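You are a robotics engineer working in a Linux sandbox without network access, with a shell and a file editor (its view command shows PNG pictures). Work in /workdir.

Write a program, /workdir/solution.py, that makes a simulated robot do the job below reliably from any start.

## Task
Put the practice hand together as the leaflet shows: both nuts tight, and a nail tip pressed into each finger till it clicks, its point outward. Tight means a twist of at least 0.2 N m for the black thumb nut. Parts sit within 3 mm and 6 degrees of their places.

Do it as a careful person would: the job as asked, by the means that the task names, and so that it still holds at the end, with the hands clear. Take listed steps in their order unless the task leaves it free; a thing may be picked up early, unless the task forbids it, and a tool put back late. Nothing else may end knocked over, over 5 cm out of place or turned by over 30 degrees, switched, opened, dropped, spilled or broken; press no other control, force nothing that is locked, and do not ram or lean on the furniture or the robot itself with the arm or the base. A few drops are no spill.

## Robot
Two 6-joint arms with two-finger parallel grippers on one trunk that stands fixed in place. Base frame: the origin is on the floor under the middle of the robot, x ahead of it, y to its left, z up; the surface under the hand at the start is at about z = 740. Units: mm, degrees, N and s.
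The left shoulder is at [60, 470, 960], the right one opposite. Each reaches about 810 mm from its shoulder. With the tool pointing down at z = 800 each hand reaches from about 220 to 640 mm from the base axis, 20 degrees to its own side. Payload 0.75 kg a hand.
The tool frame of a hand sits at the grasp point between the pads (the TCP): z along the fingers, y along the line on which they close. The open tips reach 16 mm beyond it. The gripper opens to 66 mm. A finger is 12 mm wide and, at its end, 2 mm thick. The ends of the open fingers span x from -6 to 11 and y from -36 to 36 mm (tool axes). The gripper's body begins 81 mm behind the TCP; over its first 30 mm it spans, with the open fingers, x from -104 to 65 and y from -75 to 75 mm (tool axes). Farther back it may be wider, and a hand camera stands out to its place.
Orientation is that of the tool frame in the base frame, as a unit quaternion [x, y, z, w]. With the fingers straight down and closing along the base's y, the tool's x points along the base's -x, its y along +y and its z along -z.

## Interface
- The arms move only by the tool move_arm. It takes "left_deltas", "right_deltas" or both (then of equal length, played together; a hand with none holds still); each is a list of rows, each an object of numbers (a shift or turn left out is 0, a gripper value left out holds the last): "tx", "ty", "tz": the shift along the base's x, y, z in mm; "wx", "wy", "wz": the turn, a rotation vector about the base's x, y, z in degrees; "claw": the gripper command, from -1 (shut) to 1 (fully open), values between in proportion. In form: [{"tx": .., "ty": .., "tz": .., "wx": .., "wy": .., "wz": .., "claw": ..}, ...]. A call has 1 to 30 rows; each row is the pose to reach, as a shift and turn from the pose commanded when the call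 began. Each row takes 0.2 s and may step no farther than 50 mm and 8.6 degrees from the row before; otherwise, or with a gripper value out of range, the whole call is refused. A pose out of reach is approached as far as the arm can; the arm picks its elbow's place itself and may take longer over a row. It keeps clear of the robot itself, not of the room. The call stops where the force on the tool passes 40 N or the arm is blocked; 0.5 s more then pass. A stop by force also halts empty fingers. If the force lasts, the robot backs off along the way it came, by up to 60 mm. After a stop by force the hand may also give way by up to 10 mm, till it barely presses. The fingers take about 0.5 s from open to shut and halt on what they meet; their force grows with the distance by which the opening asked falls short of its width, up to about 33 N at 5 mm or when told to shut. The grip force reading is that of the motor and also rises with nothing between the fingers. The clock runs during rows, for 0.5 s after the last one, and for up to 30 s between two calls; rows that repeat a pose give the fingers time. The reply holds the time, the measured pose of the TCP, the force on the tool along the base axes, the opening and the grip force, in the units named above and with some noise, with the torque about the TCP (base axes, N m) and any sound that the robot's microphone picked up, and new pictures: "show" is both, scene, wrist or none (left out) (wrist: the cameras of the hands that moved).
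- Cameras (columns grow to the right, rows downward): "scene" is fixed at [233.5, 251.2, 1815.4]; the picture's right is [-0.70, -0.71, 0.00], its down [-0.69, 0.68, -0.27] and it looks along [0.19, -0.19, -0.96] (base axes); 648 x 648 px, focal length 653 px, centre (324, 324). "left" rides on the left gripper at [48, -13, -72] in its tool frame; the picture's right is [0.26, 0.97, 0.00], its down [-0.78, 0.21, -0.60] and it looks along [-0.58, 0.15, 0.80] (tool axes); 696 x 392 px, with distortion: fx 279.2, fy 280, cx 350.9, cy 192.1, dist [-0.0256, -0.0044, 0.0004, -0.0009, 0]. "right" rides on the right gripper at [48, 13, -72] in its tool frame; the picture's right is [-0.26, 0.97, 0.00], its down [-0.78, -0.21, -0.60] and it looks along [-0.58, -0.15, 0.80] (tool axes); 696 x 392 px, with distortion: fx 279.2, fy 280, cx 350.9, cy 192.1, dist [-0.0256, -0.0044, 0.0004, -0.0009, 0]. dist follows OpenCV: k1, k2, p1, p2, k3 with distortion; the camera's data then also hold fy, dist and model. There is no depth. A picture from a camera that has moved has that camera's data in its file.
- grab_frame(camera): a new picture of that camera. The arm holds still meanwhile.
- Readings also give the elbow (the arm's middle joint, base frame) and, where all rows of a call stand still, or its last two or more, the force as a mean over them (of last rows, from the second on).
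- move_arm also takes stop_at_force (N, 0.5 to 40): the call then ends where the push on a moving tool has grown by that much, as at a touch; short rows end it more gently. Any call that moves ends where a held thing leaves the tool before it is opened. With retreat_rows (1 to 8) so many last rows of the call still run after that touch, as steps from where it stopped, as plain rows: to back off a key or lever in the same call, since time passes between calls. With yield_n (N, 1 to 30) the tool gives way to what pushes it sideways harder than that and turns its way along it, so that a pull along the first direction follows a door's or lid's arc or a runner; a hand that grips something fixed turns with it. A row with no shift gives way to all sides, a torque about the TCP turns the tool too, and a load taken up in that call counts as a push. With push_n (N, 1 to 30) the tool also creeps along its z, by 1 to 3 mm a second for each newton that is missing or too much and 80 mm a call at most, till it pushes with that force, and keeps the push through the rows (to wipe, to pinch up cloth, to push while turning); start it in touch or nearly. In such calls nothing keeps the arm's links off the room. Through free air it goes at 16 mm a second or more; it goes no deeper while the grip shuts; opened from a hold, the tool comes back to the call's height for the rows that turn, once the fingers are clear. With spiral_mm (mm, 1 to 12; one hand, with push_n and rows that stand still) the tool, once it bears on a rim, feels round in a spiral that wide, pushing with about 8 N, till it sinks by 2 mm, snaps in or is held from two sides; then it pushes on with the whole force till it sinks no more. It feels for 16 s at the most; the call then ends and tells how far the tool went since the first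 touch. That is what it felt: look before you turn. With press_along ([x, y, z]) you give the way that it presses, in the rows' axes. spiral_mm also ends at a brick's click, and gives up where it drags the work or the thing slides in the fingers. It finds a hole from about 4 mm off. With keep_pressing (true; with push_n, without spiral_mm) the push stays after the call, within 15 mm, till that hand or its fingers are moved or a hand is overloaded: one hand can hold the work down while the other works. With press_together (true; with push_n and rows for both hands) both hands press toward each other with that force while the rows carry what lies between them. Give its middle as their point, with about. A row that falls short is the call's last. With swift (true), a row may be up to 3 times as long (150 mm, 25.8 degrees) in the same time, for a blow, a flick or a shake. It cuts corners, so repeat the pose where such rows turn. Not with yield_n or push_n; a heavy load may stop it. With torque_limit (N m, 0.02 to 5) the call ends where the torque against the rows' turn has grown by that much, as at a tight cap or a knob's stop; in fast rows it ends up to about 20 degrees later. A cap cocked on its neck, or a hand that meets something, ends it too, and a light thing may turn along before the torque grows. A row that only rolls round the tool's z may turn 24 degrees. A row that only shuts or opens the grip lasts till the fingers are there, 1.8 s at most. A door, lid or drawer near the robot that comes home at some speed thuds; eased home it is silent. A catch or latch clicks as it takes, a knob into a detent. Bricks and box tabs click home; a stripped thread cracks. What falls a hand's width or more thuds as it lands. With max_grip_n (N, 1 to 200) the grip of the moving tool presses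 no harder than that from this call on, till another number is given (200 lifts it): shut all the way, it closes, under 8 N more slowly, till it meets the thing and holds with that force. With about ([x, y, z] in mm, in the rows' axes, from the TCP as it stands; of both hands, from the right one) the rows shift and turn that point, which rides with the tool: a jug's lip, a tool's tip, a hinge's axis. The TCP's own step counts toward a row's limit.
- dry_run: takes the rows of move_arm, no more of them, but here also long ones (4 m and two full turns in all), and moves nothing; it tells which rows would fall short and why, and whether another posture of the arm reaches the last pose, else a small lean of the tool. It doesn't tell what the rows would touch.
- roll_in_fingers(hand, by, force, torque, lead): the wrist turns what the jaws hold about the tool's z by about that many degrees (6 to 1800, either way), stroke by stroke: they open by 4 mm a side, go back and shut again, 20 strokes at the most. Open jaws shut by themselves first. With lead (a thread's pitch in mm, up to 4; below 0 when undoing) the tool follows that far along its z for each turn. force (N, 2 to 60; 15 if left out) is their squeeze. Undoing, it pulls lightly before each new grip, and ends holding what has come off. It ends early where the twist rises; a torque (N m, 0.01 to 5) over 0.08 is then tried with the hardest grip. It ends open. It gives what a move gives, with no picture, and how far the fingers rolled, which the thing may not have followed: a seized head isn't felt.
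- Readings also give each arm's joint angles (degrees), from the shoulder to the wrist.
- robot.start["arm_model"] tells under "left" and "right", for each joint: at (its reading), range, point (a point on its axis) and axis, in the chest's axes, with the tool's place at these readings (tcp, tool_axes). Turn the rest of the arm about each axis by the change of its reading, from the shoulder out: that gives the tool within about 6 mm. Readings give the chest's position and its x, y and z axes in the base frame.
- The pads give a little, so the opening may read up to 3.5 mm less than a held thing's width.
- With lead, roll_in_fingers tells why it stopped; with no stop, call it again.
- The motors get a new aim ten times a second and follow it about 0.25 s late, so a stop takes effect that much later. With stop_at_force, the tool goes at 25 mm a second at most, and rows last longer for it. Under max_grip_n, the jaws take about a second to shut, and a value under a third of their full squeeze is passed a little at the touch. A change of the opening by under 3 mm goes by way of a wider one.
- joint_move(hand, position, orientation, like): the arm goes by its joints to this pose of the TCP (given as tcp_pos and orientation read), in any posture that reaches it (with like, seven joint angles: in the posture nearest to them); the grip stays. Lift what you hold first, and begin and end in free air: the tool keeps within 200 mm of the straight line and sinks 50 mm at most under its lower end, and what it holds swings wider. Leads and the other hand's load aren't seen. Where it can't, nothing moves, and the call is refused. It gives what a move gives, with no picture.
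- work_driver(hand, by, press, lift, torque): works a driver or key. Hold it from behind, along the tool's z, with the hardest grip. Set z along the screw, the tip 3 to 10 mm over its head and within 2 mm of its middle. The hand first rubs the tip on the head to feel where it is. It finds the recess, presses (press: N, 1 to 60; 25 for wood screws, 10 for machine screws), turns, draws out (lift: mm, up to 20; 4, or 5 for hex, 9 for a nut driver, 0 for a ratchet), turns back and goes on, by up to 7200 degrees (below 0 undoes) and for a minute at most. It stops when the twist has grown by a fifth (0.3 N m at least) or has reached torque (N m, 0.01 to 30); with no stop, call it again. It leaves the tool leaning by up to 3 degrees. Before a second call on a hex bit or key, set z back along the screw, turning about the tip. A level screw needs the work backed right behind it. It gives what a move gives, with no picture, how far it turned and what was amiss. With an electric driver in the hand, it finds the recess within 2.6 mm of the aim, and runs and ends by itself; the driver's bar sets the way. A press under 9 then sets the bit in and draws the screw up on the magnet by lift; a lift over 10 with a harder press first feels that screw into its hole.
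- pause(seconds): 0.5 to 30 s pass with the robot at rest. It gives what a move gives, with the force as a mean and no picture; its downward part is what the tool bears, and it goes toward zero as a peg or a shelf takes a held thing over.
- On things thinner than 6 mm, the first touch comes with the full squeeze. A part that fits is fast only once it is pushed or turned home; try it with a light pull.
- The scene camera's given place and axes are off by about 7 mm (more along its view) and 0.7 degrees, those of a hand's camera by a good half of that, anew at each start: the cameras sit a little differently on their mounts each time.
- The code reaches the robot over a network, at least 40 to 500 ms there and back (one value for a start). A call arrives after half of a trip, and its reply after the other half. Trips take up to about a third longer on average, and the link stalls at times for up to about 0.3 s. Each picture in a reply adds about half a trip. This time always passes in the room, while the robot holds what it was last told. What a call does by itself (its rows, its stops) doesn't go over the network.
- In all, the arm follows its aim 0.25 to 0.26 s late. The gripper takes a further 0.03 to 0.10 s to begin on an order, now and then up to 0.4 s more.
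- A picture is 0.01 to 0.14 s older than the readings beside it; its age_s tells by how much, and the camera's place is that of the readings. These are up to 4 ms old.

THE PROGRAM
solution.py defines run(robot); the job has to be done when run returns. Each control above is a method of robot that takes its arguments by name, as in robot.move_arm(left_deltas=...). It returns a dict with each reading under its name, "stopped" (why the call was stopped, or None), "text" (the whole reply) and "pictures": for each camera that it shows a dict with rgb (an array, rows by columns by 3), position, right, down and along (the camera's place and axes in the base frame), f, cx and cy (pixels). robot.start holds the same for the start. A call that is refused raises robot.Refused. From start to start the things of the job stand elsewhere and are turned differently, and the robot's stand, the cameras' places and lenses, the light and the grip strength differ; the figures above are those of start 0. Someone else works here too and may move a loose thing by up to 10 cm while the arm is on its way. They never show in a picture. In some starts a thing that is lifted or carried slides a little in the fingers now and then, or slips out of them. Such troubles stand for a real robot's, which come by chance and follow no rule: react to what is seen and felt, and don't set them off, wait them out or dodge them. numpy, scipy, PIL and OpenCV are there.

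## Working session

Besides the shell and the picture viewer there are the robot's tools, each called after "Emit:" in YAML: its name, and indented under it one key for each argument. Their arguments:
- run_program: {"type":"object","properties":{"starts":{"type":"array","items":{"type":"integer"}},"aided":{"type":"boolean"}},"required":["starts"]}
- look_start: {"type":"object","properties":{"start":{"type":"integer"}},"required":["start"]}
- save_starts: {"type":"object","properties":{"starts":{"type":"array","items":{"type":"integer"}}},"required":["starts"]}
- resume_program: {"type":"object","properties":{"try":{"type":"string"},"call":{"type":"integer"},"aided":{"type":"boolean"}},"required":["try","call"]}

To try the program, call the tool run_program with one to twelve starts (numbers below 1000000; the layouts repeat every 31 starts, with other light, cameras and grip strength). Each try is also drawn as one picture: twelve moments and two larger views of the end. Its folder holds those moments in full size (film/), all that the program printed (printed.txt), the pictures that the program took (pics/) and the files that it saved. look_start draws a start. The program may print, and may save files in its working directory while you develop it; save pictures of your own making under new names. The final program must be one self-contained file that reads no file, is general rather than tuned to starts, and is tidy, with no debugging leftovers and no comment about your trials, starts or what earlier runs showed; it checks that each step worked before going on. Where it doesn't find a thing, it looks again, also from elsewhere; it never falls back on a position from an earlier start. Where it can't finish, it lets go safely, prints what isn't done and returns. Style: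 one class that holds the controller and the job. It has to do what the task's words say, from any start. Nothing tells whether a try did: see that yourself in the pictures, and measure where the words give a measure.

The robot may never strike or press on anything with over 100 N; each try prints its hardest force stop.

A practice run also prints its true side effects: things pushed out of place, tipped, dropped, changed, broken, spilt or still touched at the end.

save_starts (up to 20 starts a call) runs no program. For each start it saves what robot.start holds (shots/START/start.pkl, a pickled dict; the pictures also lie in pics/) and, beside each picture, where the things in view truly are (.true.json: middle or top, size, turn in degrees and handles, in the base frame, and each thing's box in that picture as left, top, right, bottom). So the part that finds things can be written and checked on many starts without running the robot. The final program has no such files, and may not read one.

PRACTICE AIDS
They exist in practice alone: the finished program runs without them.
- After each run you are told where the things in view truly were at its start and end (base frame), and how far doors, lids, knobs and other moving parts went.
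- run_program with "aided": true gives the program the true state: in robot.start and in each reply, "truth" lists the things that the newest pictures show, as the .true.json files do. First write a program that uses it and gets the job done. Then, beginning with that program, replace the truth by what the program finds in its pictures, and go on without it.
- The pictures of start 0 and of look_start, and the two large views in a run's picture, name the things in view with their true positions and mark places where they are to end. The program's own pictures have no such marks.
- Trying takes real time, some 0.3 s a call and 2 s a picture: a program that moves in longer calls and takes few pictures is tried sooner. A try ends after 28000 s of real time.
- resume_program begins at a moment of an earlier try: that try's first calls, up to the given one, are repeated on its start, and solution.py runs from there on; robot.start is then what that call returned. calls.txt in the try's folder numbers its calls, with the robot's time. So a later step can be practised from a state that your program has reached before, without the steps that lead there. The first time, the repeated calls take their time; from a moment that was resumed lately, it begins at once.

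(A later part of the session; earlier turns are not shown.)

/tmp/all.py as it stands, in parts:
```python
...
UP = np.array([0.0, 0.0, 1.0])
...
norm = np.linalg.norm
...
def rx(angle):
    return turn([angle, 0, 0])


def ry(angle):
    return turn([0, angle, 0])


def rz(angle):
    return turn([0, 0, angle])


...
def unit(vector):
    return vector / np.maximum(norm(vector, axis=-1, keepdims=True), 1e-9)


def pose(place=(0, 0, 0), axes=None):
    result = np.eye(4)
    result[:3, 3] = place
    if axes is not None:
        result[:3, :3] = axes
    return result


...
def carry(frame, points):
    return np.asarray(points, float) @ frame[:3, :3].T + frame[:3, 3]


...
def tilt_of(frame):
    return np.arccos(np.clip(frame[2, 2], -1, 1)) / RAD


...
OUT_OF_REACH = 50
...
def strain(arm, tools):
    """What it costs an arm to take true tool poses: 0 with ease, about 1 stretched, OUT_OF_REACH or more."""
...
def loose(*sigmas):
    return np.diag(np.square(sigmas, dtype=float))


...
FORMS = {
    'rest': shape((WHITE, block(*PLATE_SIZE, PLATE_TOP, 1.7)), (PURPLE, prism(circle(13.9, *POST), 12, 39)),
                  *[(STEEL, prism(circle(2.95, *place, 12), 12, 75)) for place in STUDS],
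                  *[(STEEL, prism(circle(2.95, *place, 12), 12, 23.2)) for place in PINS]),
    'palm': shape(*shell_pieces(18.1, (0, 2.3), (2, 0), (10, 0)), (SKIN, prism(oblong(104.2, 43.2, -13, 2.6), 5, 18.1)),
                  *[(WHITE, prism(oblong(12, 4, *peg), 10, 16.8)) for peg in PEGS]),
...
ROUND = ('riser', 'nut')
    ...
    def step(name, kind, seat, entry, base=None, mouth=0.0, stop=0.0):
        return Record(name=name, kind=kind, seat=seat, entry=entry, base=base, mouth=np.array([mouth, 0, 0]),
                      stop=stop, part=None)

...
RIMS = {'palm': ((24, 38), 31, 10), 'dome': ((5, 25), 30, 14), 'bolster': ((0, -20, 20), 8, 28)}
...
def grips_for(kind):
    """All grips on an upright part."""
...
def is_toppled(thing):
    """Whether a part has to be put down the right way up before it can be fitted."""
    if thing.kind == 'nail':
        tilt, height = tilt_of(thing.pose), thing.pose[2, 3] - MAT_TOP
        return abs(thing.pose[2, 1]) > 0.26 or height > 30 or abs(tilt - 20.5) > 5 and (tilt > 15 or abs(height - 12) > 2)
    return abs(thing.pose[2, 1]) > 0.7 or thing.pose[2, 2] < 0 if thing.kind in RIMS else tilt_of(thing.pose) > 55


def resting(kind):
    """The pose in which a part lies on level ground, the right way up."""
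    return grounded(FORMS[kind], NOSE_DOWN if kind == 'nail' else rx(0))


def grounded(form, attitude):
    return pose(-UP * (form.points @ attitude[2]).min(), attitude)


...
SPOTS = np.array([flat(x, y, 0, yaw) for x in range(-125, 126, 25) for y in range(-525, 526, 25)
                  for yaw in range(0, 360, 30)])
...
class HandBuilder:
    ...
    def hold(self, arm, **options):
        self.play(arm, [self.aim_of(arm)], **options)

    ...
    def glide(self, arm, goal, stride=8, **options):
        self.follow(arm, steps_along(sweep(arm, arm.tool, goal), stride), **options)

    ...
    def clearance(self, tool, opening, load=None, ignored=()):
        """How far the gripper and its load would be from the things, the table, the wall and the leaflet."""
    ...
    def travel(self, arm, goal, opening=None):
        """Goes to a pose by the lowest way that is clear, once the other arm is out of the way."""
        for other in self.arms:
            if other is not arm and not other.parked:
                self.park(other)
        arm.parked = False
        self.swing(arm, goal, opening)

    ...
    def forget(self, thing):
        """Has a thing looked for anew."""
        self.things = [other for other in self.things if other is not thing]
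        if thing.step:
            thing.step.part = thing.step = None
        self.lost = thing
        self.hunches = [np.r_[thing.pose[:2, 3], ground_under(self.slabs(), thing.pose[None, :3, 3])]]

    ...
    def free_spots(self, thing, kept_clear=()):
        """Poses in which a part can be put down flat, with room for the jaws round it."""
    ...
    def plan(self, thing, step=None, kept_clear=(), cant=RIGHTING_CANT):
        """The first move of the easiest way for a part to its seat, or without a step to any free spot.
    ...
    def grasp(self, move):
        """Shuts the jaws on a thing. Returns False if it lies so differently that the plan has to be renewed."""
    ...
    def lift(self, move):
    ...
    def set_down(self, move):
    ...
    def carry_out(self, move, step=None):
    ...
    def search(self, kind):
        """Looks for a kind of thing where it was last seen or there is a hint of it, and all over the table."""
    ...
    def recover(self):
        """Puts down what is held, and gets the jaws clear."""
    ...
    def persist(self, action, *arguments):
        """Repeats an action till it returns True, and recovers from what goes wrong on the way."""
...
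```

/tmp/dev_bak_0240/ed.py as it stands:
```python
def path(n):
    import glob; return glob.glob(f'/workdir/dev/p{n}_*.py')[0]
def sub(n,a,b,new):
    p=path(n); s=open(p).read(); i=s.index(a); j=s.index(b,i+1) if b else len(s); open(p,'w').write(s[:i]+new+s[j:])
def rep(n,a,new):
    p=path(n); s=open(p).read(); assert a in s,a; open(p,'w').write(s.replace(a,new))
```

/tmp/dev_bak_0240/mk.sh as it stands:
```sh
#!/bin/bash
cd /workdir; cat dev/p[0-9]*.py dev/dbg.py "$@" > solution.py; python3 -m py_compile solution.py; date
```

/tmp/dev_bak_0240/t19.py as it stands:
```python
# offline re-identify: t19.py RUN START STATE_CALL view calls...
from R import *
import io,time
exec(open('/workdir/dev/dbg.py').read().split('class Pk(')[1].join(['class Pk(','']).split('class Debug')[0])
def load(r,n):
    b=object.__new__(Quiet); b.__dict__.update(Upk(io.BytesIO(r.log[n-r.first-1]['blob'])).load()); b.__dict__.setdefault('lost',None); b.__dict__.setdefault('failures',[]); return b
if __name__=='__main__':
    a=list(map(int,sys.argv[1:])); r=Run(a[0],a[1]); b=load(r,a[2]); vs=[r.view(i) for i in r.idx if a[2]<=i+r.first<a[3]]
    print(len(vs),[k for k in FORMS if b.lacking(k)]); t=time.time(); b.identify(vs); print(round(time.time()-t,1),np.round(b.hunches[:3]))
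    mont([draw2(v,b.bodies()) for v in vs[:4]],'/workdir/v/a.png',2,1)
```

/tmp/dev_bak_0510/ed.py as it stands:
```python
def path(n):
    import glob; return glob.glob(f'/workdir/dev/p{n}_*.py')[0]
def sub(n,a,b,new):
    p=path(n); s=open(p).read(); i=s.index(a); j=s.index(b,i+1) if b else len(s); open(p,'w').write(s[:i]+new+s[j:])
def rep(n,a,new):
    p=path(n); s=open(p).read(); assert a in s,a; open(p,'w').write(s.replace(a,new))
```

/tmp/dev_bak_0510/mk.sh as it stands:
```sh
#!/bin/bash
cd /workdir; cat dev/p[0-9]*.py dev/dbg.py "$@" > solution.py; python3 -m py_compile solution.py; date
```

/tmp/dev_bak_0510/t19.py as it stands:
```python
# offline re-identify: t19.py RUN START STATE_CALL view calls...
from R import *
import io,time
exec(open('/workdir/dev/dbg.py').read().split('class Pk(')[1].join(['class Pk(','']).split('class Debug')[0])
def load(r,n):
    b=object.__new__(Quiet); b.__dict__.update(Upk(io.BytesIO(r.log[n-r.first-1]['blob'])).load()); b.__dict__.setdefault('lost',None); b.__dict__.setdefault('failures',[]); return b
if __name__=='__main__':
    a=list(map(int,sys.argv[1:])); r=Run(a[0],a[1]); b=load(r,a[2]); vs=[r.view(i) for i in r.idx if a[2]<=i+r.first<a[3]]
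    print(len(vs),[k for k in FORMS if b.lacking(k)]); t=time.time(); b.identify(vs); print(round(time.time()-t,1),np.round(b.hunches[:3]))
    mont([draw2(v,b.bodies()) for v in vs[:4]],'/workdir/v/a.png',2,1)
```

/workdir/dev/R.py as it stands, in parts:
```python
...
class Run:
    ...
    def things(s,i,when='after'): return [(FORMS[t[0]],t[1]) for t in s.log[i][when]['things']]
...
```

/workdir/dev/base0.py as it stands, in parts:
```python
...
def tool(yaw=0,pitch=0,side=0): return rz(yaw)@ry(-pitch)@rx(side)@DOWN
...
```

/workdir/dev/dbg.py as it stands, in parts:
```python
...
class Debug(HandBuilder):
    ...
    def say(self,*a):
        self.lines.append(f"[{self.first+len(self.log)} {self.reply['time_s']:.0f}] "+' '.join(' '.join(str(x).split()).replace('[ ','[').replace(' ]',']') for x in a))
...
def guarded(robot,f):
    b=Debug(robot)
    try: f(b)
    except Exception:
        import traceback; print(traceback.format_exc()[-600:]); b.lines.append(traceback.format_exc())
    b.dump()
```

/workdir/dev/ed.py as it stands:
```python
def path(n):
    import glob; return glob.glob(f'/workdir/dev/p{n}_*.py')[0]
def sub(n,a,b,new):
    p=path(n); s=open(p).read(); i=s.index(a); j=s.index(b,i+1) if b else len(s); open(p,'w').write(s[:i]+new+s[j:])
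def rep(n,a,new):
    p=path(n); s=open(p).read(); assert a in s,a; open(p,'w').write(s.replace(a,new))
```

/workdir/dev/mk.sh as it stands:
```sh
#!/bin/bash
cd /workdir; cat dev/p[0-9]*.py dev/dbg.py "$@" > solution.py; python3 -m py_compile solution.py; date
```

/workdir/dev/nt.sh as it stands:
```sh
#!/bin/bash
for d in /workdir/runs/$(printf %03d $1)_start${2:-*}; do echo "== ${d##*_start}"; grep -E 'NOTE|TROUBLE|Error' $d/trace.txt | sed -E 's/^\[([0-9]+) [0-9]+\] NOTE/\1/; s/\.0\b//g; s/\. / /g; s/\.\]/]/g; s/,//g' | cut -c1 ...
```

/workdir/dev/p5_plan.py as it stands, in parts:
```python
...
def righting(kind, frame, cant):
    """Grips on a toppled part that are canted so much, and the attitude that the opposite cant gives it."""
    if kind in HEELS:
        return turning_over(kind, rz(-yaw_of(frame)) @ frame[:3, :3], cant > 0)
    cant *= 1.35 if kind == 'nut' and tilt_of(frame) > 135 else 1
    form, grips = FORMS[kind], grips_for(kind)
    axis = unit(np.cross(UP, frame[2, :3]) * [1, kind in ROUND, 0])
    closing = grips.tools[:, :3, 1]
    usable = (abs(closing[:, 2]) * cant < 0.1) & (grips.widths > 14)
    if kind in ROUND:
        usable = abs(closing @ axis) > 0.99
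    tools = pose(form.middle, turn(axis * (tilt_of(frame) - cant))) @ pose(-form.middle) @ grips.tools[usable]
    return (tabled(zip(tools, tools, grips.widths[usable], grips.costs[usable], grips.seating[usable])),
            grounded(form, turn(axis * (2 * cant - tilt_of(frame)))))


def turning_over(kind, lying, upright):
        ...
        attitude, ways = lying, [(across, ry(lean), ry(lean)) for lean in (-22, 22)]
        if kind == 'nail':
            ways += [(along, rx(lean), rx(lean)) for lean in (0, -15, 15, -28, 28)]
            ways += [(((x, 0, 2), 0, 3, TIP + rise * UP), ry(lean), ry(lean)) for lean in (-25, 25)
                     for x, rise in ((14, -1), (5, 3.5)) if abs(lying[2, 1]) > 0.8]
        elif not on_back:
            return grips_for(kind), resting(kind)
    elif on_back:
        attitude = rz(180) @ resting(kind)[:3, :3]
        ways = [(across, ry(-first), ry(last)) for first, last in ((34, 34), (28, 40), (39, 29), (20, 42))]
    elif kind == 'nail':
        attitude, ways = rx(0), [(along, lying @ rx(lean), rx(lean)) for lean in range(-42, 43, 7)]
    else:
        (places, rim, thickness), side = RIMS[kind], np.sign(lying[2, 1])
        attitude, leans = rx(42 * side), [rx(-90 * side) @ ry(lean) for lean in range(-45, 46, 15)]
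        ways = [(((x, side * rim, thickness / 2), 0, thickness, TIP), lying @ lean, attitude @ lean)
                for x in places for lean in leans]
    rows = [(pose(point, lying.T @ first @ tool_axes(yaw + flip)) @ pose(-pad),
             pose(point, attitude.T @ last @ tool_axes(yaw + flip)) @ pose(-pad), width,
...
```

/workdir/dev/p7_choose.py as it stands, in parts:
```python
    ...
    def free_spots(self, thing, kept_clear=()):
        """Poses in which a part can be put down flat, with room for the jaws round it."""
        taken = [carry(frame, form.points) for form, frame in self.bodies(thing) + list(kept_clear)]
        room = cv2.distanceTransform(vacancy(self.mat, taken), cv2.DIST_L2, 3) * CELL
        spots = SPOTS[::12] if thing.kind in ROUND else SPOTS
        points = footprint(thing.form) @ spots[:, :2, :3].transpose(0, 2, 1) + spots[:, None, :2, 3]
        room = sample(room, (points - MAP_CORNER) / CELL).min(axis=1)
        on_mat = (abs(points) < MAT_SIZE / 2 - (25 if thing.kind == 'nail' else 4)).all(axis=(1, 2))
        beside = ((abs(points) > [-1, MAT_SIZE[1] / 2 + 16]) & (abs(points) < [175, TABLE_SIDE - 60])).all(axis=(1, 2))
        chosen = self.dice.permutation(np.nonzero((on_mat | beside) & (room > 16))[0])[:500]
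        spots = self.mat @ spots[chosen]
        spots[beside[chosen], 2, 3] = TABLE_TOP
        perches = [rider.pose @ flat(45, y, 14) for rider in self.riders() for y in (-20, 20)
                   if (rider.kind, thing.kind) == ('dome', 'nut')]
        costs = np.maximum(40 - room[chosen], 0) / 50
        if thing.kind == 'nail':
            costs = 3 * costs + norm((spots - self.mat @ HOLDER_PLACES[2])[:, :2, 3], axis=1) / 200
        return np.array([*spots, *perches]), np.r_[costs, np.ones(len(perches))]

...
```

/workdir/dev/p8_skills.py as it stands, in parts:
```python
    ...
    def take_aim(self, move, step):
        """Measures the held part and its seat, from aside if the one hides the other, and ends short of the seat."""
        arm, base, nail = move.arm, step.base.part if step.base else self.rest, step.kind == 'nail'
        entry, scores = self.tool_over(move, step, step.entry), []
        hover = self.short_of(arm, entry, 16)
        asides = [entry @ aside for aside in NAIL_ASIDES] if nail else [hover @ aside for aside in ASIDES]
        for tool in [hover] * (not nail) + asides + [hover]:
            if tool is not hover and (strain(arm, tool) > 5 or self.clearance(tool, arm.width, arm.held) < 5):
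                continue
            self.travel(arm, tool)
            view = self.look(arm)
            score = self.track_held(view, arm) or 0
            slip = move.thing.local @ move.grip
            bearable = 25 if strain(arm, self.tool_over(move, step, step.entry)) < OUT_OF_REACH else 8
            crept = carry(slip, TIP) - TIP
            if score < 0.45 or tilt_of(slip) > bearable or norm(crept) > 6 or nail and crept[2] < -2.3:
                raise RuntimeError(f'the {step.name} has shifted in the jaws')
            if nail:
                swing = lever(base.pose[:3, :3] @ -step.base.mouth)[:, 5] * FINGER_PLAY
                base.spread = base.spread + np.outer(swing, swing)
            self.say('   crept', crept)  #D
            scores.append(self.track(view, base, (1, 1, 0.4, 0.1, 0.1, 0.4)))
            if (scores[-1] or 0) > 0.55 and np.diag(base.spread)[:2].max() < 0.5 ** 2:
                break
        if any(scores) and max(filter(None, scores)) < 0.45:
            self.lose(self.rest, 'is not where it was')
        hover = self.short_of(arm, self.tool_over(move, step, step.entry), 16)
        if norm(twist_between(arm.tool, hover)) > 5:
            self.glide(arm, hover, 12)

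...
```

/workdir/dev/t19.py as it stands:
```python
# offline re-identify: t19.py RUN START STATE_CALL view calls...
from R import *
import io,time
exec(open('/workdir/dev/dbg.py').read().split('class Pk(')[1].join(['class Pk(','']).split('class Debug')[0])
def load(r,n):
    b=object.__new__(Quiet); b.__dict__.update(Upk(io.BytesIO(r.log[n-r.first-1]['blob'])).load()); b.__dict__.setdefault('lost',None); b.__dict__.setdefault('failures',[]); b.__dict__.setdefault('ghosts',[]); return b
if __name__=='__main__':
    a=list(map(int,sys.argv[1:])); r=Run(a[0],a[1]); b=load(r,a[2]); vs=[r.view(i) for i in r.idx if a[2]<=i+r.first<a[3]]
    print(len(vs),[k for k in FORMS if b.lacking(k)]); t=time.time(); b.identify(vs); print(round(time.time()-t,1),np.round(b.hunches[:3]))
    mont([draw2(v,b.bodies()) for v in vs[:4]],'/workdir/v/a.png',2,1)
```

```bash
cd /workdir/dev; python3 - <<'EOF'
from ed import *
rep(5,"""        attitude = rz(180) @ resting(kind)[:3, :3]
        ways = [(across, ry(-first), ry(last)) for first, last in ((34, 34), (28, 40), (39, 29), (20, 42))]
""","""        attitude = rz(180) @ ry(50 * (kind == 'nail'))
        ways = [(across, ry(-first), ry(sweep - first)) for first in (35, 39) for sweep in [86 if kind == 'nail' else 80]]
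""")
rep(8,"""            if score < 0.45 or tilt_of(slip) > bearable or norm(crept) > 6 or nail and crept[2] < -2.3:
""","""            unseen = score < (0.3 if step.kind == 'riser' else 0.45)
            if unseen or tilt_of(slip) > bearable or norm(crept) > 6 or nail and crept[2] < -2.3:
""")
EOF
cat > t58.py <<'EOF'
# offline: plan feasibility for toppled parts at random places
from t19 import *
r=Run(35,239); b=load(r,int(sys.argv[1])); rng=np.random.default_rng(1); b.mishaps=1; b.failures=[]
for kind,att in (('nail',rx(180)@ry(7)),('bolster',rx(180)),('palm',rx(180)),('dome',rx(180)),('nut',rx(180)),('nut',ry(90)),('riser',ry(90))):
    t=Record(kind=kind,form=FORMS[kind],step=None,pose=pose(),spread=loose(1,1,1,1,1,1)); b.things.append(t); out=[]
    spots,costs=b.free_spots(t)
    for i in range(8):
        S=spots[rng.integers(len(spots))]; t.pose=S@grounded(t.form,rz(rng.uniform(0,360)*(kind in ROUND))@att)
        t0=time.time(); m=b.plan(t)
        out.append(f"{m.cost:.1f}"+('' if m.cost>=OUT_OF_REACH else f"/{tilt_of(m.goal):.0f}"))
    print(kind,*out,round(time.time()-t0,1)); b.things.pop()
EOF
python3 t58.py 1050; python3 t58.py 150
```

```text
nail 4.4/50 2.5/173 4.4/50 3.5/50 4.5/50 2.6/173 3.4/50 1.0/173 0.1
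bolster 1.0/180 2.8/0 0.9/180 1.0/180 2.3/0 1.0/180 0.8/180 0.9/180 0.0
palm 2.3/0 0.9/180 2.3/0 0.8/180 2.3/0 2.8/0 1.4/180 2.5/0 0.1
dome 2.3/0 1.0/180 1.0/180 2.3/0 2.4/0 4.4/0 0.9/180 2.3/0 0.0
nut 0.3/180 3.1/98 0.4/180 0.3/180 0.3/180 0.2/180 0.2/180 0.3/180 0.9
nut 1.3/30 1.4/30 2.3/30 0.4/30 0.3/30 0.3/30 0.4/30 0.6/90 0.4
riser 0.4/90 0.5/30 0.4/30 2.4/30 0.3/30 0.3/30 0.3/30 0.4/30 0.0
nail 0.9/173 5.0/50 4.5/50 1.0/173 4.5/50 4.4/50 3.7/50 4.3/50 0.0
bolster 1.3/180 0.9/180 2.9/0 1.0/180 2.9/0 0.9/180 1.2/180 1.0/180 0.0
palm 2.7/0 0.9/180 1.8/180 1.1/180 1.1/180 1.1/180 1.3/180 1.1/180 0.0
dome 1.2/180 2.9/0 2.5/0 2.7/0 1.4/180 1.5/180 1.1/180 1.5/180 0.0
nut 0.3/180 0.2/180 1.8/180 0.3/180 0.5/180 1.6/180 0.4/180 0.1/180 0.3
nut 1.1/90 0.5/30 0.5/90 0.4/30 0.7/90 0.5/30 4.2/90 2.3/30 0.2
riser 0.4/30 0.5/30 0.4/30 1.1/30 0.4/90 0.6/30 0.3/30 0.3/30 0.0
```

```bash
cd /workdir/dev; python3 - <<'EOF'
from ed import *
rep(5,"""    cant *= 1.35 if kind == 'nut' and tilt_of(frame) > 135 else 1
    form, grips = FORMS[kind], grips_for(kind)
    axis = unit(np.cross(UP, frame[2, :3]) * [1, kind in ROUND, 0])
""","""    form, grips, slope = FORMS[kind], grips_for(kind), frame[2, :3]
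    if kind == 'nut' and tilt_of(frame) > 160:
        cant, slope = 1.3 * cant, frame[1, :3]
    axis = unit(np.cross(UP, slope) * [1, kind in ROUND, 0])
""")
rep(7,"spots = SPOTS[::12] if thing.kind in ROUND else SPOTS","spots = SPOTS[::12] if thing.kind in ROUND and not is_toppled(thing) else SPOTS")
EOF
python3 t58.py 150 | tail -3
cat > e22.py <<'EOF'
def tn(self,kind,p):
    ns=[t for t in self.reply.get('truth') or [] if 'rest' not in t['name'] and kind.split()[-1][:4] in t['name'].replace('thumb nut','nut')]
    t=min(ns,key=lambda t:norm(np.array(t['centre'])-p),default=None)
    return t and (t['centre'],t['tilt'])
def note(self,kind,tag):
    self.search(kind)
    new=[t for t in self.things if t.kind==kind and not any(t is o for o in self.others)]
    if not new: self.say('NOTE',tag,kind,'notfound',tn(self,kind,self.lost.pose[:3,3])); return None
    t=new[0]
    self.say('NOTE',tag,kind,round(t.score,2),carry(t.pose,t.form.middle).round(),round(tilt_of(t.pose)),'T',tn(self,kind,t.pose[:3,3]))
    return t
def one(self,kind):
    self.mishaps,self.ghosts,self.failures=0,[],[]
    mine=[t for t in self.things if t.kind==kind and not is_toppled(t) and not getattr(t,'fake',0)]
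    if not mine: return
    thing=min(mine,key=lambda t:self.plan(t).cost+t.pose[2,3]/10); self.others=[t for t in mine if t is not thing]; dropped=False
    for k in range(8):
      arm=None
      try:
        if thing is None:
            self.things.append(Record(kind=kind,form=FORMS[kind],step=None,pose=pose([0,0,-500*len(self.things)]),spread=loose(1,1,1,1,1,1),fake=1)); return
        if self.reply['time_s']>CAP+120: return
        if dropped and not is_toppled(thing): return
        move=self.plan(thing)
        if move.cost>=OUT_OF_REACH: self.say('NOTE unreachable',kind); return
        arm=move.arm
        if dropped:
            self.carry_out(move); thing=note(self,kind,' after'); continue
        self.move=move
        if not self.grasp(move): continue
        self.lift(move)
        spots,costs=self.free_spots(thing); best=[]
        for j in range(400):
            i=self.dice.integers(len(spots)); a=self.dice.uniform(45,80)*self.dice.choice([-1,1])
            R=rx(a) if kind in RIMS else rz(self.dice.uniform(0,360))@rx(a)
            P=spots[i]@pose(UP*self.dice.uniform(*{'nail':(30,60),'bolster':(20,60),'nut':(3,30),'riser':(2,6)}.get(kind,(5,40))))@grounded(thing.form,R); T=P@move.grip
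            best.append((float(costs[i]+strain(arm,T)+abs(P[0,3]-470)/150+abs(abs(P[1,3])-200)/400-abs(a)/40),j,T))
        T=next((T for c,j,T in sorted(best)[:120] if c<8 and self.clearance(T,arm.width+10,None,[thing])>8),None)
        if T is None: self.say('NOTE nodrop',kind); self.set_down(move); return
        self.travel(arm,T)
        arm.held=None; self.hold(arm,opening=66); self.glide(arm,arm.tool@pose([0,0,-45])); self.forget(thing); self.move=None; dropped=True
        thing=note(self,kind,'drop0')
      except RuntimeError as e:
        self.say('NOTE fail',e); self.mishaps+=1
        try: self.recover()
        except RuntimeError as e: self.say('NOTE fail2',e); self.recover()
        thing=note(self,kind,' after')
CAP=900
def go(self):
    self.persist(self.get_bearings); self.dice=np.random.default_rng(int(abs(self.mat[0,3])*1000))
    while self.reply['time_s']<CAP:
        for kind in ['nail','bolster']+list(self.dice.permutation(['nut','riser','nail','palm','dome','bolster'])):
            if self.reply['time_s']<CAP: one(self,str(kind))
def run(robot): guarded(robot,go)
EOF
bash mk.sh dev/e22.py
```

```text
nut 0.5/102 0.5/102 0.8/102 0.5/102 0.5/102 2.1/180 0.5/102 0.6/102 0.2
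nut 0.4/30 0.4/30 0.3/30 0.3/30 0.4/30 0.3/30 0.4/30 0.5/30 0.1
riser 0.2/90 0.3/30 0.3/30 2.8/30 0.2/30 0.3/30 1.9/90 1.1/30 0.2
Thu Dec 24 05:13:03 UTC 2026
```

Emit:
run_program:
  starts: [992,997,1000,1015,219,220,221,224]
  aided: true

```text
start 992: the program ran to its end; ended at 963 s after 405 calls; force stops 0; side effects: none; picture: runs/036_start992/film.png
truly, at the start (base frame, mm): hand rest middle [461.0, 25.0, 784.0], turned -90.0 degrees; round riser middle [294.0, 133.0, 749.0], turned -126.0 degrees; round riser middle [286.0, -86.0, 749.0], turned 83.0 degrees; finger bolster middle [320.0, 371.0, 760.0], turned 64.0 degrees; palm shell middle [517.0, 205.0, 755.0], turned -90.0 degrees; practice thumb middle [553.0, -327.0, 755.0], turned -65.0 degrees; medium practice finger middle [578.0, -139.0, 755.0], turned 74.0 degrees; long practice finger middle [333.0, -429.0, 749.0], turned 116.0 degrees; medium practice finger middle [498.0, -90.0, 755.0], turned 93.0 degrees; short practice finger middle [583.0, -422.0, 749.0], turned -153.0 degrees; domed hand shell middle [547.0, 370.0, 753.0], turned -133.0 degrees; black thumb nut middle [616.0, -236.0, 747.0], turned 127.0 degrees; black thumb nut middle [561.0, -264.0, 752.0], turned 22.0 degrees; red nail tip middle [408.0, -130.0, 757.0], turned -90.0 degrees; red nail tip middle [408.0, -180.0, 757.0], turned -90.0 degrees; red nail tip middle [408.0, -230.0, 757.0], turned -90.0 degrees
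truly, at the end (base frame, mm): hand rest middle [461.0, 25.0, 784.0], turned -90.0 degrees; round riser middle [294.0, 133.0, 749.0], turned -126.0 degrees; round riser middle [332.0, -182.0, 755.0], turned 82.0 degrees; finger bolster middle [460.0, 512.0, 754.0], turned -170.0 degrees; palm shell middle [506.0, 231.0, 755.0], turned 92.0 degrees; practice thumb middle [553.0, -327.0, 755.0], turned -65.0 degrees; medium practice finger middle [578.0, -139.0, 755.0], turned 74.0 degrees; long practice finger middle [333.0, -429.0, 749.0], turned 116.0 degrees; medium practice finger middle [498.0, -90.0, 755.0], turned 93.0 degrees; domed hand shell middle [501.0, 403.0, 753.0], turned 94.0 degrees; black thumb nut middle [616.0, -236.0, 747.0], turned 127.0 degrees; red nail tip middle [408.0, -130.0, 757.0], turned -90.0 degrees; red nail tip middle [407.0, -180.0, 757.0], turned -91.0 degrees; red nail tip middle [408.0, -230.0, 757.0], turned -90.0 degrees; red nail tip middle [486.0, -248.0, 750.0], turned 149.0 degrees; red nail tip middle [408.0, -330.0, 757.0], turned -90.0 degrees
wall 787 cpu 81

start 997: the program ran to its end; ended at 906 s after 436 calls; force stops 0; side effects: none; picture: runs/036_start997/film.png
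truly, at the start (base frame, mm): hand rest middle [504.0, -40.0, 784.0], turned 86.0 degrees; round riser middle [339.0, 80.0, 755.0], turned 15.0 degrees; round riser middle [279.0, 233.0, 749.0], turned -94.0 degrees; finger bolster middle [332.0, 266.0, 760.0], turned 92.0 degrees; palm shell middle [517.0, 155.0, 755.0], turned -90.0 degrees; practice thumb middle [509.0, -501.0, 749.0], turned 71.0 degrees; medium practice finger middle [560.0, -180.0, 755.0], turned 84.0 degrees; long practice finger middle [564.0, -406.0, 755.0], turned 103.0 degrees; medium practice finger middle [518.0, -288.0, 755.0], turned 172.0 degrees; short practice finger middle [294.0, -166.0, 753.0], turned 147.0 degrees; domed hand shell middle [511.0, 337.0, 753.0], turned 12.0 degrees; black thumb nut middle [614.0, -255.0, 750.0], turned 65.0 degrees; black thumb nut middle [325.0, -263.0, 752.0], turned 161.0 degrees; red nail tip middle [408.0, -180.0, 757.0], turned -90.0 degrees; red nail tip middle [408.0, -230.0, 757.0], turned -90.0 degrees; red nail tip middle [408.0, -280.0, 757.0], turned -90.0 degrees
truly, at the end (base frame, mm): hand rest middle [504.0, -40.0, 784.0], turned 86.0 degrees; round riser middle [339.0, 80.0, 755.0], turned 15.0 degrees; round riser middle [334.0, 271.0, 755.0], turned -93.0 degrees; finger bolster middle [442.0, 432.0, 754.0], turned 33.0 degrees; palm shell middle [433.0, 168.0, 755.0], turned -120.0 degrees; practice thumb middle [509.0, -501.0, 749.0], turned 71.0 degrees; medium practice finger middle [560.0, -180.0, 755.0], turned 84.0 degrees; long practice finger middle [564.0, -406.0, 755.0], turned 103.0 degrees; medium practice finger middle [518.0, -288.0, 755.0], turned 172.0 degrees; short practice finger middle [294.0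, -166.0, 753.0], turned 147.0 degrees; domed hand shell middle [539.0, 261.0, 753.0], turned -89.0 degrees; black thumb nut middle [614.0, -255.0, 750.0], turned 65.0 degrees; red nail tip middle [408.0, -180.0, 757.0], turned -90.0 degrees; red nail tip middle [407.0, -280.0, 757.0], turned -90.0 degrees; red nail tip middle [340.0, -219.0, 750.0], turned -38.0 degrees; red nail tip middle [460.0, -248.0, 750.0], turned 151.0 degrees
ent call last):
  File "solution.py", line 2362, in guarded
    try: f(b)
         ~^^^
  File "solution.py", line 2418, in go
    if self.reply['time_s']<CAP: one(self,str(kind))
                                 ~~~^^^^^^^^^^^^^^^^
  File "solution.py", line 2407, in one
    thing=note(self,kind,'drop0')
  File "solution.py", line 2375, in note
    self.say('NOTE',tag,kind,round(t.score,2),carry(t.pose,t.form.middle).round(),round(tilt_of(t.pose)),'T',tn(self,kind,t.pose[:3,3]))
                                   ^^^^^^^
AttributeError: 'types.SimpleNamespace' object has no attribute 'score'

wall 799 cpu 84

start 1000: the program ran to its end; ended at 1058 s after 483 calls; force stops 0; side effects: none; picture: runs/036_start1000/film.png
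truly, at the start (base frame, mm): hand rest middle [482.0, 73.0, 784.0], turned 77.0 degrees; round riser middle [496.0, 405.0, 755.0], turned -86.0 degrees; round riser middle [272.0, 286.0, 749.0], turned -88.0 degrees; finger bolster middle [326.0, 390.0, 759.0], turned 43.0 degrees; palm shell middle [538.0, 243.0, 755.0], turned -92.0 degrees; practice thumb middle [330.0, -424.0, 749.0], turned 19.0 degrees; medium practice finger middle [602.0, -214.0, 755.0], turned -15.0 degrees; long practice finger middle [556.0, -323.0, 755.0], turned 81.0 degrees; medium practice finger middle [464.0, -225.0, 755.0], turned -172.0 degrees; short practice finger middle [520.0, -144.0, 755.0], turned -92.0 degrees; domed hand shell middle [602.0, 396.0, 753.0], turned -10.0 degrees; black thumb nut middle [276.0, -229.0, 746.0], turned 96.0 degrees; black thumb nut middle [356.0, -188.0, 752.0], turned -100.0 degrees; red nail tip middle [415.0, -87.0, 757.0], turned -92.0 degrees; red nail tip middle [413.0, -137.0, 757.0], turned -92.0 degrees; red nail tip middle [411.0, -187.0, 757.0], turned -92.0 degrees
truly, at the end (base frame, mm): hand rest middle [482.0, 73.0, 784.0], turned 77.0 degrees; round riser middle [496.0, 405.0, 755.0], turned -86.0 degrees; round riser middle [272.0, 286.0, 749.0], turned -88.0 degrees; finger bolster middle [590.0, 580.0, 754.0], turned -3.0 degrees; palm shell middle [538.0, 243.0, 755.0], turned -92.0 degrees; practice thumb middle [330.0, -424.0, 749.0], turned 19.0 degrees; medium practice finger middle [602.0, -214.0, 755.0], turned -15.0 degrees; long practice finger middle [556.0, -323.0, 755.0], turned 81.0 degrees; medium practice finger middle [464.0, -225.0, 755.0], turned -172.0 degrees; short practice finger middle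 [521.0, -144.0, 755.0], turned -92.0 degrees; domed hand shell middle [602.0, 396.0, 753.0], turned -10.0 degrees; black thumb nut middle [276.0, -229.0, 746.0], turned 96.0 degrees; black thumb nut middle [356.0, -188.0, 752.0], turned -100.0 degrees; red nail tip middle [415.0, -87.0, 757.0], turned -92.0 degrees; red nail tip middle [413.0, -137.0, 757.0], turned -92.0 degrees; red nail tip middle [411.0, -187.0, 757.0], turned -92.0 degrees
wall 911 cpu 102

start 1015: the program ran to its end; ended at 950 s after 431 calls; force stops 0; side effects: none; picture: runs/036_start1015/film.png
truly, at the start (base frame, mm): hand rest middle [423.0, 22.0, 784.0], turned 3.0 degrees; round riser middle [626.0, 259.0, 749.0], turned 120.0 degrees; round riser middle [420.0, 321.0, 755.0], turned -6.0 degrees; finger bolster middle [359.0, 213.0, 760.0], turned 164.0 degrees; palm shell middle [517.0, 205.0, 755.0], turned -90.0 degrees; practice thumb middle [572.0, -443.0, 749.0], turned 1.0 degrees; medium practice finger middle [591.0, -57.0, 755.0], turned 168.0 degrees; long practice finger middle [499.0, -368.0, 755.0], turned -29.0 degrees; medium practice finger middle [522.0, -234.0, 755.0], turned -90.0 degrees; short practice finger middle [297.0, -182.0, 752.0], turned 168.0 degrees; domed hand shell middle [603.0, 361.0, 753.0], turned -93.0 degrees; black thumb nut middle [601.0, -154.0, 752.0], turned 77.0 degrees; black thumb nut middle [299.0, 39.0, 747.0], turned 2.0 degrees; red nail tip middle [408.0, -130.0, 757.0], turned -90.0 degrees; red nail tip middle [408.0, -180.0, 757.0], turned -90.0 degrees; red nail tip middle [408.0, -230.0, 757.0], turned -90.0 degrees
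truly, at the end (base frame, mm): hand rest middle [423.0, 22.0, 784.0], turned 3.0 degrees; round riser middle [626.0, 259.0, 749.0], turned 120.0 degrees; round riser middle [330.0, 321.0, 755.0], turned -7.0 degrees; finger bolster middle [578.0, 550.0, 754.0], turned -150.0 degrees; palm shell middle [443.0, 231.0, 755.0], turned 62.0 degrees; practice thumb middle [572.0, -443.0, 749.0], turned 1.0 degrees; medium practice finger middle [591.0, -57.0, 755.0], turned 168.0 degrees; long practice finger middle [500.0, -368.0, 755.0], turned -28.0 degrees; medium practice finger middle [522.0, -234.0, 755.0], turned -90.0 degrees; short practice finger middle [296.0, -182.0, 752.0], turned 168.0 degrees; domed hand shell middle [514.0, 313.0, 753.0], turned -92.0 degrees; black thumb nut middle [601.0, -154.0, 752.0], turned 77.0 degrees; black thumb nut middle [562.0, 121.0, 752.0], turned 6.0 degrees; red nail tip middle [408.0, -130.0, 757.0], turned -90.0 degrees; red nail tip middle [408.0, -180.0, 757.0], turned -90.0 degrees; red nail tip middle [408.0, -230.0, 757.0], turned -90.0 degrees
wall 822 cpu 88

start 219: the program ran to its end; ended at 939 s after 399 calls; force stops 0; side effects: none; picture: runs/036_start219/film.png
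truly, at the start (base frame, mm): hand rest middle [461.0, 25.0, 784.0], turned -90.0 degrees; round riser middle [457.0, -156.0, 755.0], turned 101.0 degrees; round riser middle [377.0, 230.0, 755.0], turned 44.0 degrees; finger bolster middle [395.0, 349.0, 760.0], turned -79.0 degrees; palm shell middle [548.0, 201.0, 755.0], turned -90.0 degrees; practice thumb middle [288.0, -73.0, 753.0], turned 132.0 degrees; medium practice finger middle [535.0, -389.0, 753.0], turned -131.0 degrees; long practice finger middle [436.0, -451.0, 749.0], turned -157.0 degrees; medium practice finger middle [503.0, -267.0, 755.0], turned 45.0 degrees; short practice finger middle [324.0, -368.0, 755.0], turned -179.0 degrees; domed hand shell middle [563.0, 386.0, 753.0], turned 34.0 degrees; black thumb nut middle [536.0, -97.0, 752.0], turned 139.0 degrees; black thumb nut middle [337.0, -243.0, 752.0], turned -166.0 degrees; red nail tip middle [408.0, -130.0, 757.0], turned -90.0 degrees; red nail tip middle [408.0, -180.0, 757.0], turned -90.0 degrees; red nail tip middle [408.0, -230.0, 757.0], turned -90.0 degrees
truly, at the end (base frame, mm): hand rest middle [461.0, 25.0, 784.0], turned -90.0 degrees; round riser middle [457.0, -156.0, 755.0], turned 101.0 degrees; round riser middle [357.0, 194.0, 755.0], turned 44.0 degrees; finger bolster middle [456.0, 314.0, 760.0], turned 0.0 degrees; palm shell middle [392.0, 206.0, 767.0], turned 34.0 degrees; practice thumb middle [288.0, -73.0, 753.0], turned 132.0 degrees; medium practice finger middle [535.0, -389.0, 753.0], turned -131.0 degrees; long practice finger middle [436.0, -451.0, 749.0], turned -157.0 degrees; medium practice finger middle [503.0, -267.0, 755.0], turned 45.0 degrees; short practice finger middle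 [324.0, -368.0, 755.0], turned -180.0 degrees; domed hand shell middle [467.0, 479.0, 747.0], turned -69.0 degrees; black thumb nut middle [536.0, -97.0, 752.0], turned 139.0 degrees; black thumb nut middle [360.0, -133.0, 752.0], turned -95.0 degrees; red nail tip middle [408.0, -130.0, 757.0], turned -90.0 degrees; red nail tip middle [408.0, -180.0, 757.0], turned -89.0 degrees; red nail tip middle [556.0, -206.0, 750.0], turned 179.0 degrees
wall 816 cpu 82

start 220: the program ran to its end; ended at 930 s after 439 calls; force stops 0; side effects: none; picture: runs/036_start220/film.png
truly, at the start (base frame, mm): hand rest middle [471.0, 40.0, 784.0], turned -90.0 degrees; round riser middle [297.0, 370.0, 749.0], turned 129.0 degrees; round riser middle [310.0, 244.0, 753.0], turned 142.0 degrees; finger bolster middle [409.0, 417.0, 760.0], turned -84.0 degrees; palm shell middle [526.0, 221.0, 755.0], turned -90.0 degrees; practice thumb middle [313.0, -102.0, 754.0], turned -65.0 degrees; medium practice finger middle [596.0, -99.0, 755.0], turned 73.0 degrees; long practice finger middle [606.0, -349.0, 755.0], turned 177.0 degrees; medium practice finger middle [323.0, -358.0, 755.0], turned -39.0 degrees; short practice finger middle [564.0, -218.0, 755.0], turned -146.0 degrees; domed hand shell middle [522.0, 408.0, 753.0], turned -165.0 degrees; black thumb nut middle [402.0, -447.0, 746.0], turned -58.0 degrees; black thumb nut middle [319.0, -38.0, 752.0], turned -131.0 degrees; red nail tip middle [419.0, -115.0, 757.0], turned -90.0 degrees; red nail tip middle [419.0, -165.0, 757.0], turned -90.0 degrees; red nail tip middle [420.0, -215.0, 757.0], turned -90.0 degrees
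truly, at the end (base frame, mm): hand rest middle [471.0, 40.0, 784.0], turned -90.0 degrees; round riser middle [592.0, 361.0, 755.0], turned 129.0 degrees; round riser middle [310.0, 244.0, 753.0], turned 142.0 degrees; finger bolster middle [464.0, 578.0, 754.0], turned -179.0 degrees; palm shell middle [463.0, 230.0, 755.0], turned -90.0 degrees; medium practice finger middle [596.0, -99.0, 755.0], turned 73.0 degrees; long practice finger middle [606.0, -349.0, 755.0], turned 177.0 degrees; medium practice finger middle [323.0, -358.0, 755.0], turned -39.0 degrees; short practice finger middle [564.0, -218.0, 755.0], turned -146.0 degrees; domed hand shell middle [463.0, 410.0, 753.0], turned -80.0 degrees; black thumb nut middle [490.0, -113.0, 752.0], turned -71.0 degrees; red nail tip middle [419.0, -115.0, 757.0], turned -90.0 degrees; red nail tip middle [419.0, -165.0, 757.0], turned -90.0 degrees; red nail tip middle [420.0, -215.0, 757.0], turned -90.0 degrees; red nail tip middle [499.0, -247.0, 753.0], turned -94.0 degrees; red nail tip middle [420.0, -315.0, 757.0], turned -90.0 degrees
wall 834 cpu 95

start 221: the program ran to its end; ended at 930 s after 420 calls; force stops 0; side effects: none; picture: runs/036_start221/film.png
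truly, at the start (base frame, mm): hand rest middle [477.0, 42.0, 784.0], turned -93.0 degrees; round riser middle [444.0, 218.0, 755.0], turned -102.0 degrees; round riser middle [270.0, 116.0, 749.0], turned -67.0 degrees; finger bolster middle [370.0, 362.0, 760.0], turned -125.0 degrees; palm shell middle [542.0, 219.0, 755.0], turned -93.0 degrees; practice thumb middle [324.0, -151.0, 755.0], turned -2.0 degrees; medium practice finger middle [552.0, -113.0, 755.0], turned -71.0 degrees; long practice finger middle [454.0, -361.0, 753.0], turned 98.0 degrees; medium practice finger middle [339.0, -249.0, 755.0], turned 50.0 degrees; short practice finger middle [322.0, -379.0, 749.0], turned -104.0 degrees; domed hand shell middle [489.0, 404.0, 753.0], turned 178.0 degrees; black thumb nut middle [593.0, -327.0, 752.0], turned 57.0 degrees; black thumb nut middle [490.0, -269.0, 752.0], turned 4.0 degrees; red nail tip middle [418.0, -111.0, 757.0], turned -93.0 degrees; red nail tip middle [415.0, -160.0, 757.0], turned -93.0 degrees; red nail tip middle [413.0, -210.0, 757.0], turned -93.0 degrees
truly, at the end (base frame, mm): hand rest middle [477.0, 42.0, 784.0], turned -93.0 degrees; round riser middle [444.0, 217.0, 755.0], turned -101.0 degrees; round riser middle [436.0, 470.0, 749.0], turned -175.0 degrees; finger bolster middle [440.0, 545.0, 754.0], turned 168.0 degrees; palm shell middle [546.0, 168.0, 761.0], turned 77.0 degrees; practice thumb middle [324.0, -151.0, 755.0], turned -2.0 degrees; medium practice finger middle [552.0, -113.0, 755.0], turned -71.0 degrees; long practice finger middle [454.0, -361.0, 753.0], turned 97.0 degrees; medium practice finger middle [339.0, -249.0, 755.0], turned 50.0 degrees; short practice finger middle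 [322.0, -379.0, 749.0], turned -104.0 degrees; domed hand shell middle [450.0, 277.0, 753.0], turned 86.0 degrees; black thumb nut middle [593.0, -327.0, 752.0], turned 57.0 degrees; black thumb nut middle [486.0, -261.0, 752.0], turned 65.0 degrees; red nail tip middle [418.0, -111.0, 757.0], turned -93.0 degrees; red nail tip middle [415.0, -160.0, 757.0], turned -93.0 degrees; red nail tip middle [413.0, -210.0, 757.0], turned -93.0 degrees
wall 820 cpu 85

start 224: the program ran to its end; ended at 910 s after 442 calls; force stops 0; side effects: none; picture: runs/036_start224/film.png
truly, at the start (base frame, mm): hand rest middle [424.0, 37.0, 784.0], turned 83.0 degrees; round riser middle [370.0, 244.0, 755.0], turned 20.0 degrees; round riser middle [430.0, 304.0, 755.0], turned 171.0 degrees; finger bolster middle [344.0, 377.0, 760.0], turned -10.0 degrees; palm shell middle [566.0, 214.0, 755.0], turned 84.0 degrees; practice thumb middle [419.0, -467.0, 749.0], turned 128.0 degrees; medium practice finger middle [576.0, -444.0, 749.0], turned 148.0 degrees; long practice finger middle [324.0, -244.0, 755.0], turned -121.0 degrees; medium practice finger middle [334.0, -326.0, 755.0], turned -116.0 degrees; short practice finger middle [593.0, -128.0, 755.0], turned -156.0 degrees; domed hand shell middle [561.0, 384.0, 753.0], turned -98.0 degrees; black thumb nut middle [571.0, -282.0, 752.0], turned -151.0 degrees; black thumb nut middle [644.0, -214.0, 746.0], turned -45.0 degrees; red nail tip middle [408.0, -130.0, 757.0], turned -90.0 degrees; red nail tip middle [408.0, -180.0, 757.0], turned -90.0 degrees; red nail tip middle [408.0, -230.0, 757.0], turned -90.0 degrees
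truly, at the end (base frame, mm): hand rest middle [424.0, 37.0, 784.0], turned 83.0 degrees; round riser middle [333.0, 319.0, 755.0], turned 21.0 degrees; round riser middle [430.0, 304.0, 755.0], turned 171.0 degrees; finger bolster middle [481.0, 370.0, 760.0], turned 6.0 degrees; palm shell middle [455.0, 189.0, 755.0], turned -90.0 degrees; practice thumb middle [419.0, -467.0, 749.0], turned 128.0 degrees; medium practice finger middle [576.0, -444.0, 749.0], turned 148.0 degrees; long practice finger middle [324.0, -244.0, 755.0], turned -121.0 degrees; medium practice finger middle [334.0, -326.0, 755.0], turned -116.0 degrees; short practice finger middle [593.0, -128.0, 755.0], turned -156.0 degrees; domed hand shell middle [387.0, 461.0, 747.0], turned 94.0 degrees; black thumb nut middle [460.0, -105.0, 752.0], turned -35.0 degrees; black thumb nut middle [644.0, -214.0, 746.0], turned -45.0 degrees; red nail tip middle [408.0, -130.0, 757.0], turned -90.0 degrees; red nail tip middle [408.0, -180.0, 757.0], turned -90.0 degrees; red nail tip middle [408.0, -230.0, 757.0], turned -90.0 degrees
wall 836 cpu 96
```

```bash
cd /workdir/dev; for s in 992 997 1000 1015; do echo == $s; grep NOTE ../runs/036_start$s/trace.txt | sed -E 's/^\[([0-9]+) [0-9]+\] NOTE/\1/; s/\.0//g; s/\. / /g; s/\.\]/]/g' | cut -c1-100; done
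```

```text
== 992
74 drop0 nail 0.71 [449 -185 751] 46 T ([408, -180, 757], 0)
96 after nail 0.8 [483 -217 750] 21 T ([408, -230, 757], 0)
115 drop0 bolster 0.82 [480 509 753] 0 T ([485, 519, 754], 0)
124 nodrop riser
152 drop0 nail 0.77 [509 -196 751] 47 T ([408, -180, 757], 0)
175 after nail 0.81 [481 -268 751] 20 T ([408, -230, 757], 0)
194 drop0 dome 0.96 [495 393 753] 0 T ([501, 403, 753], 0)
212 drop0 palm 0.82 [477 218 756] 0 T ([482, 227, 755], 0)
234 drop0 nut 0.83 [420 -485 746] 0 T ([426, -477, 746], 180)
253 drop0 bolster 0.82 [461 500 753] 0 T ([466, 509, 754], 0)
271 drop0 nail 0.71 [479 -251 751] 46 T ([408, -230, 757], 0)
294 after nail 0.87 [476 -246 752] 21 T ([408, -230, 757], 0)
312 drop0 bolster 0.75 [452 496 753] 0 T ([457, 505, 754], 0)
330 drop0 bolster 0.78 [455 503 753] 0 T ([460, 512, 754], 0)
347 drop0 palm 0.8 [501 221 756] 0 T ([506, 231, 755], 0)
366 drop0 nut 0.84 [455 -416 748] 0 T ([462, -406, 746], 0)
383 drop0 nail 0.71 [424 -209 753] 45 T ([408, -230, 757], 0)
405 after nail 0.81 [480 -258 752] 21 T ([408, -230, 757], 0)
== 997
76 drop0 nail 0.92 [457 -273 754] 174 T ([408, -280, 757], 0)
98 after nail 0.92 [366 -357 753] 174 T ([407, -280, 757], 0)
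108 fail the nail slipped out of the jaws
117 after nail 0.87 [364 -357 753] 176 T ([407, -280, 757], 0)
119 fail the nail is not where it was
128 after nail 0.87 [364 -357 753] 175 T ([407, -280, 757], 0)
141 vault 48 [-1.3 -0.3 1.2] 10.4 [-4 1.4 5.9] [0, 0, 0]
151 after nail 0.9 [412 -485 745] 45 T ([407, -280, 757], 0)
172 after nail 0.89 [475 -252 751] 21 T ([408, -230, 757], 0)
191 drop0 bolster 0.75 [454 445 753] 0 T ([433, 449, 754], 0)
208 drop0 palm 0.79 [451 165 756] 0 T ([433, 168, 755], 0)
227 drop0 bolster 0.85 [462 428 753] 0 T ([442, 432, 754], 0)
244 drop0 dome 0.98 [558 256 754] 0 T ([539, 261, 753], 0)
262 drop0 nail 0.91 [460 -345 754] 175 T ([447, -342, 751], 173)
273 fail the nail slipped out of the jaws
282 after nail 0.9 [474 -346 753] 178 T ([460, -342, 751], 173)
304 after nail 0.94 [370 -203 754] 175 T ([355, -200, 751], 173)
318 vault 51 [2.4 -0.5 3.6] 10.4 [-5.7 3.6 8.5] [0, 89, 0]
382 after nail notfound ([406, -449, 754], 90)
401 drop0 nut 0.88 [469 -361 753] 0 T ([456, -358, 752], 0)
410 nodrop riser
    self.say('NOTE',tag,kind,round(t.score,2),carry(t.pose,t.form.middle).round(),round(tilt_of(t.po
== 1000
75 drop0 nail 0.89 [502 -266 753] 176 T ([411, -187, 757], 0)
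96 after nail 0.89 [373 -366 747] 176 T ([411, -187, 757], 0)
118 after nail 0.87 [373 -369 747] 176 T ([411, -187, 757], 0)
134 vault 30 [-0.7 0.1 4.3] 10.5 [-4.1 -1.6 1.5] [0, 0, 0]
144 after nail 0.86 [516 -229 753] 174 T ([411, -187, 757], 0)
165 after nail 0.9 [334 -265 753] 175 T ([411, -187, 757], 0)
180 vault 45 [2.1 1.1 -0.1] 13.6 [-0.7 1.5 4.7] [0, 0, 0]
243 after nail 0.87 [507 -257 751] 17 T ([411, -187, 757], 0)
267 drop0 bolster 0.77 [451 617 764] 91 T ([462, 619, 764], 90)
283 fail the bolster does not lie as it was put down
291 after bolster 0.71 [578 575 753] 0 T ([590, 580, 754], 0)
294 fail the nail is not where it was
355 after nail 0.81 [508 -255 751] 17 T ([411, -187, 757], 0)
358 fail the nail is not where it was
419 after nail 0.83 [507 -255 751] 16 T ([411, -187, 757], 0)
422 fail the nail is not where it was
483 after nail 0.77 [507 -256 751] 17 T ([411, -187, 757], 0)
== 1015
75 drop0 nail 0.93 [457 -137 751] 44 T ([408, -130, 757], 0)
96 after nail 0.96 [469 -151 751] 22 T ([408, -130, 757], 0)
115 drop0 bolster 0.85 [466 475 753] 0 T ([479, 473, 754], 0)
134 drop0 palm 0.88 [429 233 755] 0 T ([443, 231, 755], 0)
143 nodrop riser
169 drop0 nail 0.97 [313 -204 753] 176 T ([408, -230, 757], 0)
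178 fail the nail slipped out of the jaws
187 after nail 0.91 [384 -258 751] 45 T ([408, -230, 757], 0)
208 after nail 0.96 [333 -257 751] 20 T ([408, -230, 757], 0)
227 drop0 dome 0.99 [470 376 753] 0 T ([483, 375, 753], 0)
244 drop0 nut 0.86 [546 121 753] 0 T ([562, 121, 752], 0)
262 drop0 bolster 0.85 [469 551 753] 0 T ([480, 550, 754], 0)
281 drop0 nail 0.92 [423 -302 753] 173 T ([408, -230, 757], 0)
290 fail the nail slipped out of the jaws
299 after nail 0.83 [424 -303 753] 178 T ([408, -230, 757], 0)
311 fail the nail slipped out of the jaws
320 after nail 0.97 [431 -309 753] 177 T ([408, -230, 757], 0)
335 vault 45 [1 -0.5 -1] 13.2 [-3.8 -4.4 3.9] [0, 0, 0]
345 after nail 0.98 [339 -304 751] 21 T ([408, -230, 757], 0)
364 drop0 bolster 0.82 [492 481 753] 0 T ([505, 480, 754], 0)
373 nodrop riser
398 drop0 dome 0.97 [500 314 753] 0 T ([514, 313, 753], 0)
415 drop0 bolster 0.72 [470 475 764] 90 T ([501, 484, 764], 90)
431 after bolster 0.72 [553 543 754] 2 T ([578, 550, 754], 0)
```

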